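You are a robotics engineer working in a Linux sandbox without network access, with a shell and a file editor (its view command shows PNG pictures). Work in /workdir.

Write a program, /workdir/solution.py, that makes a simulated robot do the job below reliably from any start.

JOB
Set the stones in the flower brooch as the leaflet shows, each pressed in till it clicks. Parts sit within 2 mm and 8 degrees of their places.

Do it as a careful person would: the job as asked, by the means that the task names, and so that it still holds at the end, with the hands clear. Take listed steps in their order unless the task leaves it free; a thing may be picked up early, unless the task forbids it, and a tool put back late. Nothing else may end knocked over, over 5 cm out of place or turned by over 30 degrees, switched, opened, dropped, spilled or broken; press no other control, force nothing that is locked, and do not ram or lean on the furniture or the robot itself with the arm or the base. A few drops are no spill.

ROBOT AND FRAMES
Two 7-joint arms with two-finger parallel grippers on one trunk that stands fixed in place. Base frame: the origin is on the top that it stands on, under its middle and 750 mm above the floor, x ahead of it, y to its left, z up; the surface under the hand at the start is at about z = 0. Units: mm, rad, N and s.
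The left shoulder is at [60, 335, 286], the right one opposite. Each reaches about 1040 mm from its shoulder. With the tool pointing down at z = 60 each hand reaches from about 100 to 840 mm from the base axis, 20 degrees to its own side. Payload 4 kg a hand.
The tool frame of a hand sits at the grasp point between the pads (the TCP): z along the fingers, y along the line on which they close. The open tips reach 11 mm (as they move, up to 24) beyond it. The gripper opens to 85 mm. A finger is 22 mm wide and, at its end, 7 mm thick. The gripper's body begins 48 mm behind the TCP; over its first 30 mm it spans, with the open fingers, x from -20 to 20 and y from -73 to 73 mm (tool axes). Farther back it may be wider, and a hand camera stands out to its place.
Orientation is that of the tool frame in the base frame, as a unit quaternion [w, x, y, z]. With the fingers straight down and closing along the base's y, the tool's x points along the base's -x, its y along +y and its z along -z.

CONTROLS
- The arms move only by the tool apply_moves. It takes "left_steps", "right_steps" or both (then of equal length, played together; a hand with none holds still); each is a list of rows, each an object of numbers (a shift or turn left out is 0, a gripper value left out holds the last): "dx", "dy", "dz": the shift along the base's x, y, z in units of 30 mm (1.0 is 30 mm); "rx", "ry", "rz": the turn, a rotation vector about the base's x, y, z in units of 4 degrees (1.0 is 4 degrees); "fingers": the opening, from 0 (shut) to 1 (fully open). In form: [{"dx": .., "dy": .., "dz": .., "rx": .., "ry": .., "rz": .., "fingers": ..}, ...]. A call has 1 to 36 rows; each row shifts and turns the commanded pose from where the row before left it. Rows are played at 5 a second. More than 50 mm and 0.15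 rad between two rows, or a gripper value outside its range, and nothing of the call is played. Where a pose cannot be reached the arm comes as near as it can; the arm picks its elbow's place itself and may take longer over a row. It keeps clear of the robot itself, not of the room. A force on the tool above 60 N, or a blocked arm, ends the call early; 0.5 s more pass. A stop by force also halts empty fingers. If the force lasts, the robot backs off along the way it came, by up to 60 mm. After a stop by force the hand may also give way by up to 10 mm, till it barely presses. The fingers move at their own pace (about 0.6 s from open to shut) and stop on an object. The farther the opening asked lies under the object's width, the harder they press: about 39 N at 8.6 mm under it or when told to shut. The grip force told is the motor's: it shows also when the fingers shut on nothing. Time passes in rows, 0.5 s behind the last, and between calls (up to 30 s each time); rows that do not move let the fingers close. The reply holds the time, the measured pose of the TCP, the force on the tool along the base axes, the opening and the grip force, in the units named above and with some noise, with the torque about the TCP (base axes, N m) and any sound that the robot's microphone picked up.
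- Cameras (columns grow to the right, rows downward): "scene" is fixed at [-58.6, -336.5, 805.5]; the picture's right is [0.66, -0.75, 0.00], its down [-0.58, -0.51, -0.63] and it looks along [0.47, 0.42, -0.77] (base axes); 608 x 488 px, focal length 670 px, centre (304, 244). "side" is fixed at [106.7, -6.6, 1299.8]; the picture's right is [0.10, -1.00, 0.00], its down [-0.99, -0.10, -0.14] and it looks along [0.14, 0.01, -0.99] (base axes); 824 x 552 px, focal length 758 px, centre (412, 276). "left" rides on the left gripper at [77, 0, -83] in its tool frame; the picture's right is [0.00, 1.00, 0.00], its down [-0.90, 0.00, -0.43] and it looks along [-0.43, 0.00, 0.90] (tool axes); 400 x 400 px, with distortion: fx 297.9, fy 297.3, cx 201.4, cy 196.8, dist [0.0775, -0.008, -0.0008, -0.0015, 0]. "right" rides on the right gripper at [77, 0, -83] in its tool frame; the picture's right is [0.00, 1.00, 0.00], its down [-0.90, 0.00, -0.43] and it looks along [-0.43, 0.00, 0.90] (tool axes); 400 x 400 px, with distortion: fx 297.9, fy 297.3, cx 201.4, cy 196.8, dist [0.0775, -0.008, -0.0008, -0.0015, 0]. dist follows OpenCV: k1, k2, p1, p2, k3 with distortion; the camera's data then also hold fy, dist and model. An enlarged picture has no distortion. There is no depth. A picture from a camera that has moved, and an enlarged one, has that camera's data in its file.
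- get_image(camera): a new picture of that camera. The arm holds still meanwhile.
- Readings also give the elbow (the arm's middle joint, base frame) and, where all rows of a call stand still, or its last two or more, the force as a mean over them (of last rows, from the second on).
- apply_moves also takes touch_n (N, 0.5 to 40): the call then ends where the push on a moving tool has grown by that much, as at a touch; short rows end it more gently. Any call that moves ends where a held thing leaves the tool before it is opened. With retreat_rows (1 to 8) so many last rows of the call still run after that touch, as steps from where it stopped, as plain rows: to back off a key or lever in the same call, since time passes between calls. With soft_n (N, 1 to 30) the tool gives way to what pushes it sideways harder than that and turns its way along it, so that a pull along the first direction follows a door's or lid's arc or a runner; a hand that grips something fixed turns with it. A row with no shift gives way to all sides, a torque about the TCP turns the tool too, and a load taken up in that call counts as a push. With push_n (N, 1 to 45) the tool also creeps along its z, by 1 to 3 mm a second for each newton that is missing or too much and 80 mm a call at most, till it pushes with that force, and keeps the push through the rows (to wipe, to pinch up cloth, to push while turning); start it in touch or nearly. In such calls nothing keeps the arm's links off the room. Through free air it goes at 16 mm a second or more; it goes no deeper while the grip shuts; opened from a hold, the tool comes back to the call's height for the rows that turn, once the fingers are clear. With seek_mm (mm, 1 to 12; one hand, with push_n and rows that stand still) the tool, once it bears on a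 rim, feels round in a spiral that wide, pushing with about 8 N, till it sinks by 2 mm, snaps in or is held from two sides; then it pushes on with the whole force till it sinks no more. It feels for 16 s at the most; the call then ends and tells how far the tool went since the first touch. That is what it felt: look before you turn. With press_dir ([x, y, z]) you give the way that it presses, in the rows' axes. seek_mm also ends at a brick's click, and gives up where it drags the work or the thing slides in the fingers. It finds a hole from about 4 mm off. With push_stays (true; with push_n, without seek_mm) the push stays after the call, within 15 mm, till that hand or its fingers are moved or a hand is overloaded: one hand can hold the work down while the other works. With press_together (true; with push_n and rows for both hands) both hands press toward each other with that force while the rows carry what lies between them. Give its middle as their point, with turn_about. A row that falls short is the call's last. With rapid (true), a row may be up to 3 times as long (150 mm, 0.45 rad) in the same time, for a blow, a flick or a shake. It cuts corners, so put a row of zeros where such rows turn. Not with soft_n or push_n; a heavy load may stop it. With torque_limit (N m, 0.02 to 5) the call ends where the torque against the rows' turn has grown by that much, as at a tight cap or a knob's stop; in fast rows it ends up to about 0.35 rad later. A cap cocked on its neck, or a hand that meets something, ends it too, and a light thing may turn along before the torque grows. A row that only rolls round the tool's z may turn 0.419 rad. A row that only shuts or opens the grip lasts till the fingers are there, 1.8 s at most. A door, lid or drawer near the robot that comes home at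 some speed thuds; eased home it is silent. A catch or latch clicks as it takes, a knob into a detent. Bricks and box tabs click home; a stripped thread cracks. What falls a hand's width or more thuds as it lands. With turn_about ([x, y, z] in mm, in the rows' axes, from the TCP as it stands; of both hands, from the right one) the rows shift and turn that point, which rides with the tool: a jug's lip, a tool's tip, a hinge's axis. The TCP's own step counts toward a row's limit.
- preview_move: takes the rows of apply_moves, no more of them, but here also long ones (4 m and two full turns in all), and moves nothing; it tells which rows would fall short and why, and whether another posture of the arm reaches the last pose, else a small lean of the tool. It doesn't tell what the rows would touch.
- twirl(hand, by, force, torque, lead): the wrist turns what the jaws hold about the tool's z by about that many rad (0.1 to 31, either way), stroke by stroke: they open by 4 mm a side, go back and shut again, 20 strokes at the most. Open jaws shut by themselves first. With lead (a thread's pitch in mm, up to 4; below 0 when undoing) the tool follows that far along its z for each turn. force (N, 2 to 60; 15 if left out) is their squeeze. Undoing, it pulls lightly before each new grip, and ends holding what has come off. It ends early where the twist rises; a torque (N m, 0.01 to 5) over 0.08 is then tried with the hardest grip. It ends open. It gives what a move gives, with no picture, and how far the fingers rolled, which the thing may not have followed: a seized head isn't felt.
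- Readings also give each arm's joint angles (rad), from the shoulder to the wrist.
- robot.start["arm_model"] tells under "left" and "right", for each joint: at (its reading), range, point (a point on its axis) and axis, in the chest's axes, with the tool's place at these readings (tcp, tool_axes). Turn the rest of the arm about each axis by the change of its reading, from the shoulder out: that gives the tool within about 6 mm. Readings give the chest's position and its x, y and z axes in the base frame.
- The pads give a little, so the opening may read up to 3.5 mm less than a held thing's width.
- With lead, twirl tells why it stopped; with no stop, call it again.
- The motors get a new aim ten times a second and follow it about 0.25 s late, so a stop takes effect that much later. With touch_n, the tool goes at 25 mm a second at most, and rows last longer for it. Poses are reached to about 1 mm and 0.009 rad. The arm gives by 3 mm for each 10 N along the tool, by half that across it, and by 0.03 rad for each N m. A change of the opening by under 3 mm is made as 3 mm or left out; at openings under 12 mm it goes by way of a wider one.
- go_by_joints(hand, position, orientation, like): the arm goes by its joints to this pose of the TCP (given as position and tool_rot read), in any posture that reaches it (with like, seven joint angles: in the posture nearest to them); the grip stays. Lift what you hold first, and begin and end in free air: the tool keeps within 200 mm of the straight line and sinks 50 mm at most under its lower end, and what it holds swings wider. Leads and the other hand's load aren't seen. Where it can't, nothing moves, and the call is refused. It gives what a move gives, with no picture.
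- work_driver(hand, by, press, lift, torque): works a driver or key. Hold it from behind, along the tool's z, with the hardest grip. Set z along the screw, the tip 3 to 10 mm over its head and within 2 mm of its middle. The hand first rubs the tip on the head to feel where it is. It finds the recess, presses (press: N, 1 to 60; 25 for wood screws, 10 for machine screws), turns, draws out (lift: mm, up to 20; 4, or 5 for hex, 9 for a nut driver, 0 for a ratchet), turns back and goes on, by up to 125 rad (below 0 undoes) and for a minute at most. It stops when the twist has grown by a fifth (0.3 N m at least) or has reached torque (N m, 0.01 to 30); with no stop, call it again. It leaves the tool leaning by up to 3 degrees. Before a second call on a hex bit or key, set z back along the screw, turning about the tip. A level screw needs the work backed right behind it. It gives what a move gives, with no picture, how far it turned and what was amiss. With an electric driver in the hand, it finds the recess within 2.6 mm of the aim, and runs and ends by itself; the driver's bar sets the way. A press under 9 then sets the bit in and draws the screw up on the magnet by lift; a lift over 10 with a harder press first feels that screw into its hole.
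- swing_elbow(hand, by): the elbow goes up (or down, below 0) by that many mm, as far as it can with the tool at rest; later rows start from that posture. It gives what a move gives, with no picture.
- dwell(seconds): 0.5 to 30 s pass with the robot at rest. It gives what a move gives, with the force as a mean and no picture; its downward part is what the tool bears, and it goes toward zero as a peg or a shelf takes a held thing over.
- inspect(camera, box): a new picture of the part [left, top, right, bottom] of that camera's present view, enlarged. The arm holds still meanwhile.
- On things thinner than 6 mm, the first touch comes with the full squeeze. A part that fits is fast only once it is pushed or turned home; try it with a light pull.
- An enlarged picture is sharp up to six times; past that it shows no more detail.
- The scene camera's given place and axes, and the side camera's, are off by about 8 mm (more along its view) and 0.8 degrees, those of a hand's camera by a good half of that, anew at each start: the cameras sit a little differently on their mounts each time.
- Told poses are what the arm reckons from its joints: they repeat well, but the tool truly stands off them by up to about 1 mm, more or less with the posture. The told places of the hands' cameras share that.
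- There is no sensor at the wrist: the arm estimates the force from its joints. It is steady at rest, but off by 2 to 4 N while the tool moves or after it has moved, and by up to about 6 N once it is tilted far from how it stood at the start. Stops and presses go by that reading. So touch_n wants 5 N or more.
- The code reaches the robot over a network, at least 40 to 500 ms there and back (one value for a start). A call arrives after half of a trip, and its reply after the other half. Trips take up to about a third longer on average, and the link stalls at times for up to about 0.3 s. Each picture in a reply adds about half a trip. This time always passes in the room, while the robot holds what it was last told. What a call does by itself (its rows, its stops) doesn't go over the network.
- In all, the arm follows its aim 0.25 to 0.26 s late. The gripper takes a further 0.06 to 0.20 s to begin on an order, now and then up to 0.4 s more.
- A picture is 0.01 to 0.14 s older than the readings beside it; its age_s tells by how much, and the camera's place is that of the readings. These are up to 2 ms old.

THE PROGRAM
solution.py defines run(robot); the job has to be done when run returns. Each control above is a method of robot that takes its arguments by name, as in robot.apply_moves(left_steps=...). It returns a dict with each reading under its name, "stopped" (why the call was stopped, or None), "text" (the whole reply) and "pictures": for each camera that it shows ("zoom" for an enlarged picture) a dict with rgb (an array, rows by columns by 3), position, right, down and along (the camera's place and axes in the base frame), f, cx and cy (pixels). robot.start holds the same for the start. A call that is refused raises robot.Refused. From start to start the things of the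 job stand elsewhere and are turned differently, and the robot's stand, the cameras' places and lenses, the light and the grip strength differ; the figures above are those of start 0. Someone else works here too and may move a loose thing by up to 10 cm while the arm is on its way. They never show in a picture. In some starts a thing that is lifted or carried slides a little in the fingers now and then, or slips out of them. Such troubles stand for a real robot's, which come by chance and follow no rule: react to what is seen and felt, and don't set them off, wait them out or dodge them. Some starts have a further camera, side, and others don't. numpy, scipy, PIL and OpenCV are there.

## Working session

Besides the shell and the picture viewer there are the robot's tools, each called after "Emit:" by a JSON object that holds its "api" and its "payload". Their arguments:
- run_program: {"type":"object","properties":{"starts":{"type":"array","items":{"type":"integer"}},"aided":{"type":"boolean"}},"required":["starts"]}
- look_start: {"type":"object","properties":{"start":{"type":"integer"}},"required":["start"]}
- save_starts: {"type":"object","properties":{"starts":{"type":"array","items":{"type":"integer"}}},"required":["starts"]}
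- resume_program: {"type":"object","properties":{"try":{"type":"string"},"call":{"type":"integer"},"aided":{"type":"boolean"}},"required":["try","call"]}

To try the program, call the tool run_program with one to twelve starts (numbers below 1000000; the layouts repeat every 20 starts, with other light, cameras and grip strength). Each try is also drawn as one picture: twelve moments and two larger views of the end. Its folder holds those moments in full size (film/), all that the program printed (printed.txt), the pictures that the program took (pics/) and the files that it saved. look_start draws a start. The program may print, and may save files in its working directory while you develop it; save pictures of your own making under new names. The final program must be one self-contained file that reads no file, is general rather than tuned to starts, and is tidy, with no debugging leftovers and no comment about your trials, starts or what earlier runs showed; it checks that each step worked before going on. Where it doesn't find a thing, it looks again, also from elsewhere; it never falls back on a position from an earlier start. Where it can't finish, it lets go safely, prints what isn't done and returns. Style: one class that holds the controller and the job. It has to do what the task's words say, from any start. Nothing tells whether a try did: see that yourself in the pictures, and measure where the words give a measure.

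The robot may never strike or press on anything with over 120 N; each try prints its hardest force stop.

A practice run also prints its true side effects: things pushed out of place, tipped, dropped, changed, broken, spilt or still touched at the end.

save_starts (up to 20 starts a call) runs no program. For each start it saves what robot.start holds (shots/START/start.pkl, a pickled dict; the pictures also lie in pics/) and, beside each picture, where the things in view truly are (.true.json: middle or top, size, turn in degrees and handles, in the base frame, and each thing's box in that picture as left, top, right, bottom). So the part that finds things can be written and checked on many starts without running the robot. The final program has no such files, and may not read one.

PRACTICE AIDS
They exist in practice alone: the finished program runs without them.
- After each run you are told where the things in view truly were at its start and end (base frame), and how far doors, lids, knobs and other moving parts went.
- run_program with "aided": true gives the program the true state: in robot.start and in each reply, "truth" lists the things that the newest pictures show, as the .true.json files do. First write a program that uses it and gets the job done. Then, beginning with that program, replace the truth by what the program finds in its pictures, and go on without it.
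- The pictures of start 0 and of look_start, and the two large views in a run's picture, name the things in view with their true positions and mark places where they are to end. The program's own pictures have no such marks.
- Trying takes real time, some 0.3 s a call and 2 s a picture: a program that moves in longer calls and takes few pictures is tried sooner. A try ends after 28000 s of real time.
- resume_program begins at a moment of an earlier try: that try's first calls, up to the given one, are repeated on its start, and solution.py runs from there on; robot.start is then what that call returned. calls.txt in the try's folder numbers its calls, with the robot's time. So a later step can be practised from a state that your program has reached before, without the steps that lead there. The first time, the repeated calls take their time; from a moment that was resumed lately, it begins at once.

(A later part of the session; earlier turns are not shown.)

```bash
        angles = np.array(list(itertools.product(range(0, 360, 15), range(0, 181, 15), spins)), float)
        rots = Rotation.from_euler("ZYZ", angles, degrees=True).as_matrix()
        corners = self.stone_rings(kind).reshape(-1, 3)
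        rest = np.array([limits - (corners @ (normals @ rot).T).max(axis=0) for rot in rots])
        origins = rest @ np.linalg.pinv(normals).T
        misfits = np.sqrt(1 + ((rest - origins @ normals.T) / 0.2) ** 2).mean(axis=1)
        fits = []
        for low, high in ((0, 0), (15, 60), (75, 105), (120, 165), (180, 180)):
            group = np.flatnonzero((angles[:, 1] >= low) & (angles[:, 1] <= high))
            chosen = []
            for index in group[np.argsort(misfits[group])]:
                if all(np.abs(np.abs(rots[index].T @ rots[other]).diagonal()).min() < 0.99 for other in chosen):
                    chosen.append(index)
                    fits.append(self.track_stone(views, kind, self.body(rots[index], origins[index])))
                    if len(chosen) == 3:
                        break
        return max(fits, key=lambda stone: stone.merit)

    # ---------------------------------------------------------------- finding the loose stones

    def spot_stones(self, view):
        """The patches of a stone's colour and size in a wide view."""
        found = []
        for kind in STONE_HALF:
            mask = cv2.morphologyEx(self.colour_mask(view, kind), cv2.MORPH_CLOSE, np.ones((3, 3), np.uint8))
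            for contour in cv2.findContours(mask, cv2.RETR_EXTERNAL, cv2.CHAIN_APPROX_NONE)[0]:
                pixel, radius = cv2.minEnclosingCircle(contour)
                if min(pixel) < radius or max(pixel) > mask.shape[0] - 1 - radius:
                    continue
                height = self.support_height(self.on_level(view, pixel, BOARD_TOP + 7))
                middle = self.on_level(view, pixel, height + 7)
                scale = ((middle - view.eye) @ view.axes[:, 2]) / view.f
                area = cv2.contourArea(cv2.convexHull(contour)) * scale ** 2
                local = self.to_body(self.block, middle)
                in_frame = min(np.linalg.norm((middle - self.cup_point(cup))[:2]) - (17 if kind == "amber" else 9)
                               for cup in self.cups + self.cups[6:7] if kind == "amber" or cup is self.cups[6] or cup.filled)
                if 70 < area < 750 and radius * scale < 21 and local[0] < LEAFLET_FOOT + 45 and (in_frame > 0 or False):
                    found.append(SimpleNamespace(kind=kind, middle=middle, area=area, doubts=0))
        return found

    def note_stones(self, view):
        """Brings the list of loose stones up to date with a wide view."""
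        for stone in self.spot_stones(view):
            twins = [other for other in self.loose
                     if other.kind == stone.kind and np.linalg.norm((other.middle - stone.middle)[:2]) < 14]
            if twins:
                twins[0].middle = stone.middle
            else:
                self.loose.append(stone)

    def survey(self, hand, shift=0.0):
        """Looks down on a hand's half of the table from high up."""
        self.use(hand)
        self.set_fingers(hand, 0.0)
        x, y = self.block.origin[:2]
        for ahead in (x + 140 - shift, 170 + shift):
            point = np.array([ahead, y / 2 + SIDE[hand] * (130 + shift), 0.0])
            pose = self.camera_pose(point, 430, SIDE[hand] * shift, 25, 25)
            if self.travel(hand, self.posture(hand, pose)[0][0]):
                self.note_stones(self.look(hand))

    def examine(self, hand, spot):
        """Looks closely at a spotted stone from two places. Gives its pose, or None."""
        middle = spot.middle
        options = []
        for yaw, pitch in itertools.product(range(0, 360, 15), (0, 15, -12, 28)):
            pair, strain = self.posture(hand, [self.camera_pose(middle, 180, yaw, pitch, 0),
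                                               self.camera_pose(middle, 195, yaw, pitch, 35)])
            eyes = pair[:, :3] + self.tool_axes(pair) @ CAMERA
            sight = middle + self.unit(eyes - middle)[:, None] * np.arange(12, 150, 6)[:, None]
            hidden = max(0, 11 - self.distance(sight).min())
            if strain.max() < 1 and abs(pair[0, 3] - pair[1, 3]) < 1:
                options.append((strain.max() * 2 + abs(pitch) / 20 + hidden / 3 + abs(pair[0, 3] - self.pose[hand][3]) / 200, pair))
        self.set_fingers(hand, 60.0)
        free = (pair for _, pair in sorted(options, key=lambda option: option[0]) if self.clearance(pair, 60.0).min() > 8)
        for pair in itertools.islice(free, 10):
            if self.plan_path(hand, pair, 60.0) and self.travel(hand, pair[0]):
                break
        else:
            return None
        wide = self.look(hand)
        seen = [other for other in self.spot_stones(wide) if other.kind == spot.kind]
        nearest = min(seen, key=lambda other: np.linalg.norm(other.middle - middle), default=None)
        self.note_stones(wide)
        if nearest is None or np.linalg.norm(nearest.middle - middle) > 14:
            return None
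        middle = nearest.middle
        self.loose = [other for other in self.loose if np.linalg.norm(other.middle - middle) > 8]
        views = [self.look(hand, middle, 21)]
        if not self.travel(hand, pair[1]):
            return None
        views.append(self.look(hand, middle, 21))
        return self.stone_pose(views, spot.kind, middle)
E
cat > dev/harness.py <<'E'

# ======================= development harness (never part of the final program)
import pickle, time, traceback
class Tap:
    def __init__(s, robot): s._r=robot; s.start=robot.start; s.Refused=robot.Refused; s.truth=robot.start.get('truth',[]); s.n=0; s.known={}
    def __getattr__(s, name):
        f=getattr(s._r,name)
        def call(**k):
            o=f(**k); s.n+=1
            if o.get('truth') and name in('inspect','get_image'): s.truth=o['truth']
            if name=='preview_move':
                if 'every row' not in o['text']: print('     preview:',o['text'][:170])
            else:
                extra=[l for l in o['text'].split('\n') if l.startswith('heard') or not (l.startswith(('left','right','chest','clock','stopped','taken')) or 'times; it has' in l or 'of its own' in l)]
                if o.get('stopped') and 'as was asked' not in o['stopped']: extra.append(o['stopped'])
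                if extra: print(f'     [{s.n}]',name,[e[:200] for e in extra])
            return o
        return call
def nearest_truth(tap,p):
    ts=[t for t in tap.truth if 'stone' in t['name']]
    if not ts: return None
    t=min(ts,key=lambda t:np.linalg.norm(np.array(t['centre'])-p)); return {k:t.get(k) for k in ('centre','yaw','tilt')}
def slim(v):
    return dict(rgb=np.clip(v.rgb*1.0,0,400).astype(np.float16),f=v.f,centre=v.centre,axes=v.axes,eye=v.eye,told_axes=v.told_axes,told_eye=v.told_eye)
def describe(s,st):
    if st is None: return 'None'
    m=s.stone_middle(st); low=s.to_world(st,s.stone_rings(st.kind).reshape(-1,3))[:,2].min()
    return f'{st.kind} mid {m.round(1)} tilt {s.tilt(st.rot):.0f} yaw {s.heading(st.rot[:,0]):.0f} low {low:.1f} merit {st.merit:.0f} | truth {nearest_truth(s.robot,m)}'
DUMP=[]
def dump(s,tag,**k):
    pickle.dump(k,open(f'd{s.robot.n:04d}_{tag}.pkl','wb'))
def wrap(name,after):
    if not hasattr(BroochSetter,name): return
    f=getattr(BroochSetter,name)
    def g(s,*a,**k):
        t=time.process_time(); o=f(s,*a,**k); after(s,o,time.process_time()-t,*a,**k); return o
    setattr(BroochSetter,name,g)
def _pose(s,o,t,views,kind,near):
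    print(f'  [{s.robot.n}] pose',describe(s,o),f'{t:.1f}s'); dump(s,'pose',views=[slim(v) for v in views],kind=kind,near=near,truth=nearest_truth(s.robot,near),block=s.block,frame=s.frame,filled=[c.filled for c in s.cups])
wrap('stone_pose',_pose)
def _solve(s,o,t,hand,sightings):
    if len(sightings)>=5:
        print(f'  [{s.robot.n}] mount',hand,len(sightings),round(o,2),np.degrees(s.mount[hand][:3]).round(2),s.mount[hand][3:].round(1),s.block.origin.round(2),round(s.heading(s.block.rot[:,0]),2))
        dump(s,'cal',sightings=[(slim(v),p) for v,p in sightings],mount=s.mount[hand],block=s.block)
wrap('solve_mount',_solve)
wrap('spot_block',lambda s,o,t,v: o is None and print('  spot_block failed'))
def _move(s,o,t,hand,w,*a,**k):
    if not o and 'touch_n' not in k: print(f'  [{s.robot.n}] MOVE FAILED',hand,np.round(w[-1],1),'at',s.pose[hand].round(1),s.reply[hand+'_joint angles'])
wrap('move',_move)
wrap('travel',lambda s,o,t,hand,g,*a,**k: o or print(f'  [{s.robot.n}] TRAVEL FAILED',hand,np.round(g,1),'from',s.pose[hand].round(1)))
wrap('reset_posture',lambda s,o,t,hand,g: print('  RESET POSTURE',hand))
wrap('survey',lambda s,o,t,*a,**k: print(f'  [{s.robot.n}] survey',a,' '.join(f'{x.kind}{x.middle[:2].round().astype(int)}/{x.area:.0f}' for x in s.loose)))
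def _frame(s,o,t,hand,*a):
    print(f'  [{s.robot.n}] frame',o,(s.to_body(s.block,s.frame.origin)-NEST).round(2),Rotation.from_matrix(s.block.rot.T@s.frame.rot).as_rotvec(degrees=True).round(2),round(getattr(s.frame,'support',0)))
wrap('measure_frame',_frame)
E
cat > dev/main_collect.py <<'E'
def run(robot):
    np.set_printoptions(suppress=True)
    s=BroochSetter(Tap(robot))
    s.get_bearings()
    s.measure_frame('left',s.to_world(s.frame,[-10,0,5]),70)
    s.survey('left'); s.survey('right')
    for spot in sorted(s.loose,key=lambda x:x.middle[1]):
        hand='left' if spot.middle[1]>0 else 'right'
        if np.linalg.norm(spot.middle[:2]-[60,335*SIDE[hand]])<260 and spot.middle[0]>90: hand='left' if hand=='right' else 'right'
        s.use(hand)
        st=s.examine(hand,spot)
        if st is None: print('  NOT EXAMINED',spot)
E
cat dev/core.py dev/harness.py dev/main_collect.py > solution.py; python3 -c "import solution"; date
```

```text
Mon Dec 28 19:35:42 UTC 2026
```

Emit:
{"api": "run_program", "payload": {"starts": [13], "aided": true}}

```text
start 13: the program crashed; ended at 88 s after 49 calls; force stops 0; side effects: none; picture: runs/007_start13/film.png
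truly, at the start (base frame, mm): petal stone middle [364.0, -19.0, 18.0], turned 164.0 degrees; petal stone middle [178.0, -220.0, 6.0], turned 118.0 degrees; petal stone middle [436.0, -86.0, 9.0], turned -90.0 degrees; petal stone middle [293.0, 201.0, 18.0], turned 91.0 degrees; petal stone middle [360.0, -148.0, 18.0], turned 33.0 degrees; petal stone middle [223.0, -156.0, 18.0], turned 50.0 degrees; centre stone middle [399.0, 181.0, 18.0], turned 164.0 degrees; leaf stone middle [157.0, -148.0, 8.0], turned 111.0 degrees; brooch leaflet middle [567.0, 84.0, 133.0], turned -91.0 degrees; brooch frame middle [286.0, 50.0, 33.0], turned -90.0 degrees; brooch work board middle [300.0, 50.0, 17.0], turned -90.0 degrees; bead hank middle [593.0, 505.0, 17.0], turned 4.0 degrees
truly, at the end (base frame, mm): petal stone middle [364.0, -19.0, 18.0], turned 164.0 degrees; petal stone middle [178.0, -220.0, 6.0], turned 118.0 degrees; petal stone middle [436.0, -86.0, 9.0], turned -90.0 degrees; petal stone middle [293.0, 201.0, 18.0], turned 91.0 degrees; petal stone middle [360.0, -148.0, 18.0], turned 33.0 degrees; petal stone middle [223.0, -156.0, 18.0], turned 50.0 degrees; centre stone middle [399.0, 181.0, 18.0], turned 164.0 degrees; leaf stone middle [157.0, -148.0, 8.0], turned 111.0 degrees; brooch frame middle [286.0, 50.0, 33.0], turned -90.0 degrees; brooch work board middle [300.0, 50.0, 17.0], turned -90.0 degrees; brooch leaflet middle [567.0, 84.0, 133.0], turned -91.0 degrees; bead hank middle [593.0, 505.0, 17.0], turned 4.0 degrees
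[42] MOVE FAILED right [328.3  50.  198.1   0.   25. ] at [237.9   4.5 293.5 -13.9  23. ] [3.06, -0.702, 1.642, 1.573, 0.3, 1.484, 1.492]
  [42] TRAVEL FAILED right [328.3  50.  198.1   0.   25. ] from [237.9   4.5 293.5 -13.9  23. ]
  [43] MOVE FAILED right [251.4  50.  138.3   0.  -12. ] at [238.5   5.2 293.4 -13.9  23. ] [3.063, -0.703, 1.644, 1.569, 0.302, 1.485, 1.492]
  [43] TRAVEL FAILED right [251.4  50.  138.3   0.  -12. ] from [238.5   5.2 293.4 -13.9  23. ]
  [44] MOVE FAILED right [288.   40.6 134.2 -90.   10. ] at [274.9  31.1 177.  -69.8  13.9] [3.06, -0.798, 1.609, 1.943, 0.791, 1.049, 0.208]
  [44] TRAVEL FAILED right [288.   40.6 134.2 -90.   10. ] from [274.9  31.1 177.  -69.8  13.9]
  [45] MOVE FAILED right [ 250.9   50.   138.2 -180.    25. ] at [270.2  36.4 168.3 -99.4  17.1] [3.061, -0.724, 1.599, 2.094, 0.965, 0.906, -0.513]
  [45] TRAVEL FAILED right [ 250.9   50.   138.2 -180.    25. ] from [270.2  36.4 168.3 -99.4  17.1]
  [46] MOVE FAILED right [ 331.4   50.   156.5 -180.   -10. ] at [ 272.2   36.9  169.  -100.2   17. ] [3.061, -0.735, 1.592, 2.086, 0.969, 0.92, -0.529]
  [46] TRAVEL FAILED right [ 331.4   50.   156.5 -180.   -10. ] from [ 272.2   36.9  169.  -100.2   17. ]
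  [47] MOVE FAILED right [ 296.3   59.9  143.5 -130.     0. ] at [ 272.2   36.9  169.1 -100.2   17. ] [3.061, -0.733, 1.592, 2.086, 0.969, 0.92, -0.529]
  [47] TRAVEL FAILED right [ 296.3   59.9  143.5 -130.     0. ] from [ 272.2   36.9  169.1 -100.2   17. ]
  [48] MOVE FAILED right [298.6  39.4 162.8 -45.   15. ] at [293.2  37.3 164.2 -59.   15.8] [3.06, -0.89, 1.632, 1.885, 0.803, 1.079, 0.456]
  [48] TRAVEL FAILED right [298.6  39.4 162.8 -45.   15. ] from [293.2  37.3 164.2 -59.   15.8]
  [49] MOVE FAILED right [ 284.    53.4  153.8 -220.    10. ] at [293.6  38.9 164.6 -86.1  15.6] [3.056, -0.784, 1.653, 1.99, 0.881, 0.953, -0.117]
  [49] TRAVEL FAILED right [ 284.    53.4  153.8 -220.    10. ] from [293.6  38.9 164.6 -86.1  15.6]
Traceback (most recent call last):
  File "solution.py", line 822, in run
    s.get_bearings()
    ~~~~~~~~~~~~~~^^
  File "solution.py", line 532, in get_bearings
    raise RuntimeError(f"the {hand} hand's camera did not find the brooch's block")
RuntimeError: the right hand's camera did not find the brooch's block
```

```bash
cd /workdir; cat $(ls -d runs/* | tail -1)/printed.txt
```

```text
  [13] mount right 5 1.42 [-0.04 -0.01  0.18] [-1.4  1.2  1.7] [288.73  50.42  -0.38] -0.64
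  [15] mount right 6 5.15 [-0.04  0.11  0.02] [-1.9  1.2  1.9] [288.81  50.5   -0.5 ] -0.47
  [17] mount right 7 5.07 [-0.15  0.25 -0.03] [-2.5  0.7  2.3] [288.74  50.58  -0.56] -0.4
  [19] mount right 8 5.19 [0.03 0.17 0.08] [-2.3  1.7  1.6] [288.78  50.44  -0.37] -0.5
  [22] MOVE FAILED right [330.3  48.  198.1   0.   25. ] at [312.2 -34.1 245.3  -0.3  24.8] [3.065, -0.967, 1.592, 1.47, 0.538, 1.677, 1.703]
  [22] TRAVEL FAILED right [330.3  48.  198.1   0.   25. ] from [312.2 -34.1 245.3  -0.3  24.8]
  [23] MOVE FAILED right [253.4  48.  138.3  -0.  -12. ] at [311.1 -31.2 241.2  -0.9  23.3] [3.063, -0.955, 1.592, 1.497, 0.55, 1.646, 1.688]
  [23] TRAVEL FAILED right [253.4  48.  138.3  -0.  -12. ] from [311.1 -31.2 241.2  -0.9  23.3]
  [24] MOVE FAILED right [290.   38.6 134.2 -90.   10. ] at [295.8  24.5 156.  -73.   12.8] [3.061, -0.929, 1.555, 1.955, 0.953, 1.133, 0.059]
  [24] TRAVEL FAILED right [290.   38.6 134.2 -90.   10. ] from [295.8  24.5 156.  -73.   12.8]
  [25] MOVE FAILED right [ 252.9   48.   138.2 -180.    25. ] at [286.2  30.  151.6 -97.9  15.9] [3.058, -0.789, 1.627, 2.082, 1.002, 0.927, -0.463]
  [25] TRAVEL FAILED right [ 252.9   48.   138.2 -180.    25. ] from [286.2  30.  151.6 -97.9  15.9]
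  [26] MOVE FAILED right [ 333.4   48.   156.5 -180.   -10. ] at [287.3  30.3 152.7 -98.4  15.9] [3.058, -0.766, 1.646, 2.077, 0.981, 0.909, -0.449]
  [26] TRAVEL FAILED right [ 333.4   48.   156.5 -180.   -10. ] from [287.3  30.3 152.7 -98.4  15.9]
  [27] MOVE FAILED right [ 298.3   57.9  143.5 -130.     0. ] at [287.5  30.3 152.6 -98.3  16.1] [3.06, -0.773, 1.634, 2.084, 1.002, 0.918, -0.471]
  [27] TRAVEL FAILED right [ 298.3   57.9  143.5 -130.     0. ] from [287.5  30.3 152.6 -98.3  16.1]
  [28] MOVE FAILED right [300.6  37.4 162.8 -45.   15. ] at [298.   35.  160.6 -58.4  15.4] [3.061, -0.935, 1.602, 1.876, 0.848, 1.122, 0.44]
  [28] TRAVEL FAILED right [300.6  37.4 162.8 -45.   15. ] from [298.   35.  160.6 -58.4  15.4]
  [29] MOVE FAILED right [ 286.    51.4  153.8 -220.    10. ] at [298.1  37.5 160.3 -80.9  14.7] [3.063, -0.822, 1.648, 1.965, 0.89, 0.995, -0.016]
  [29] TRAVEL FAILED right [ 286.    51.4  153.8 -220.    10. ] from [298.1  37.5 160.3 -80.9  14.7]
  [32] MOVE FAILED right [330.3  50.  198.1  -0.   25. ] at [377.  -53.2 257.6  -0.7  25.1] [3.061, -0.976, 1.672, 1.271, 0.557, 1.808, 1.874]
  [32] TRAVEL FAILED right [330.3  50.  198.1  -0.   25. ] from [377.  -53.2 257.6  -0.7  25.1]
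  [33] MOVE FAILED right [253.4  50.  138.3  -0.  -12. ] at [356.  -35.1 237.2  -0.8  18.2] [3.058, -0.939, 1.627, 1.443, 0.625, 1.656, 1.759]
  [33] TRAVEL FAILED right [253.4  50.  138.3  -0.  -12. ] from [356.  -35.1 237.2  -0.8  18.2]
  [34] MOVE FAILED right [290.   40.6 134.2 -90.   10. ] at [306.6  23.5 158.3 -69.3  12.2] [3.06, -0.92, 1.59, 1.904, 0.906, 1.148, 0.197]
  [34] TRAVEL FAILED right [290.   40.6 134.2 -90.   10. ] from [306.6  23.5 158.3 -69.3  12.2]
  [35] MOVE FAILED right [ 252.9   50.   138.2 -180.    25. ] at [293.1  30.5 153.9 -99.9  15.8] [3.063, -0.764, 1.649, 2.07, 0.991, 0.92, -0.476]
  [35] TRAVEL FAILED right [ 252.9   50.   138.2 -180.    25. ] from [293.1  30.5 153.9 -99.9  15.8]
  [36] MOVE FAILED right [ 333.4   50.   156.5 -180.   -10. ] at [ 293.5   31.2  153.7 -100.8   16. ] [3.06, -0.777, 1.639, 2.068, 1.002, 0.929, -0.499]
  [36] TRAVEL FAILED right [ 333.4   50.   156.5 -180.   -10. ] from [ 293.5   31.2  153.7 -100.8   16. ]
  [37] MOVE FAILED right [ 298.3   59.9  143.5 -130.     0. ] at [ 293.6   31.1  153.8 -100.8   16. ] [3.06, -0.777, 1.639, 2.068, 1.002, 0.929, -0.499]
  [37] TRAVEL FAILED right [ 298.3   59.9  143.5 -130.     0. ] from [ 293.6   31.1  153.8 -100.8   16. ]
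  [38] MOVE FAILED right [300.6  39.4 162.8 -45.   15. ] at [301.1  37.3 160.5 -62.8  15.2] [3.061, -0.89, 1.644, 1.887, 0.827, 1.072, 0.387]
  [38] TRAVEL FAILED right [300.6  39.4 162.8 -45.   15. ] from [301.1  37.3 160.5 -62.8  15.2]
  [39] MOVE FAILED right [ 286.    53.4  153.8 -220.    10. ] at [299.2  38.  160.  -77.6  15. ] [3.058, -0.869, 1.618, 1.948, 0.904, 1.037, 0.038]
  [39] TRAVEL FAILED right [ 286.    53.4  153.8 -220.    10. ] from [299.2  38.  160.  -77.6  15. ]
  [40] MOVE FAILED right [224.6  -0.4 320.5  -1.   25. ] at [236.8   5.3 294.2 -13.9  23. ] [3.061, -0.716, 1.623, 1.573, 0.314, 1.487, 1.471]
  [42] MOVE FAILED right [328.3  50.  198.1   0.   25. ] at [237.9   4.5 293.5 -13.9  23. ] [3.06, -0.702, 1.642, 1.573, 0.3, 1.484, 1.492]
  [42] TRAVEL FAILED right [328.3  50.  198.1   0.   25. ] from [237.9   4.5 293.5 -13.9  23. ]
  [43] MOVE FAILED right [251.4  50.  138.3   0.  -12. ] at [238.5   5.2 293.4 -13.9  23. ] [3.063, -0.703, 1.644, 1.569, 0.302, 1.485, 1.492]
  [43] TRAVEL FAILED right [251.4  50.  138.3   0.  -12. ] from [238.5   5.2 293.4 -13.9  23. ]
  [44] MOVE FAILED right [288.   40.6 134.2 -90.   10. ] at [274.9  31.1 177.  -69.8  13.9] [3.06, -0.798, 1.609, 1.943, 0.791, 1.049, 0.208]
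  [44] TRAVEL FAILED right [288.   40.6 134.2 -90.   10. ] from [274.9  31.1 177.  -69.8  13.9]
  [45] MOVE FAILED right [ 250.9   50.   138.2 -180.    25. ] at [270.2  36.4 168.3 -99.4  17.1] [3.061, -0.724, 1.599, 2.094, 0.965, 0.906, -0.513]
  [45] TRAVEL FAILED right [ 250.9   50.   138.2 -180.    25. ] from [270.2  36.4 168.3 -99.4  17.1]
  [46] MOVE FAILED right [ 331.4   50.   156.5 -180.   -10. ] at [ 272.2   36.9  169.  -100.2   17. ] [3.061, -0.735, 1.592, 2.086, 0.969, 0.92, -0.529]
  [46] TRAVEL FAILED right [ 331.4   50.   156.5 -180.   -10. ] from [ 272.2   36.9  169.  -100.2   17. ]
  [47] MOVE FAILED right [ 296.3   59.9  143.5 -130.     0. ] at [ 272.2   36.9  169.1 -100.2   17. ] [3.061, -0.733, 1.592, 2.086, 0.969, 0.92, -0.529]
  [47] TRAVEL FAILED right [ 296.3   59.9  143.5 -130.     0. ] from [ 272.2   36.9  169.1 -100.2   17. ]
  [48] MOVE FAILED right [298.6  39.4 162.8 -45.   15. ] at [293.2  37.3 164.2 -59.   15.8] [3.06, -0.89, 1.632, 1.885, 0.803, 1.079, 0.456]
  [48] TRAVEL FAILED right [298.6  39.4 162.8 -45.   15. ] from [293.2  37.3 164.2 -59.   15.8]
  [49] MOVE FAILED right [ 284.    53.4  153.8 -220.    10. ] at [293.6  38.9 164.6 -86.1  15.6] [3.056, -0.784, 1.653, 1.99, 0.881, 0.953, -0.117]
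  [49] TRAVEL FAILED right [ 284.    53.4  153.8 -220.    10. ] from [293.6  38.9 164.6 -86.1  15.6]
Traceback (most recent call last):
  File "solution.py", line 822, in run
    s.get_bearings()
    ~~~~~~~~~~~~~~^^
  File "solution.py", line 532, in get_bearings
    raise RuntimeError(f"the {hand} hand's camera did not find the brooch's block")
RuntimeError: the right hand's camera did not find the brooch's block
```

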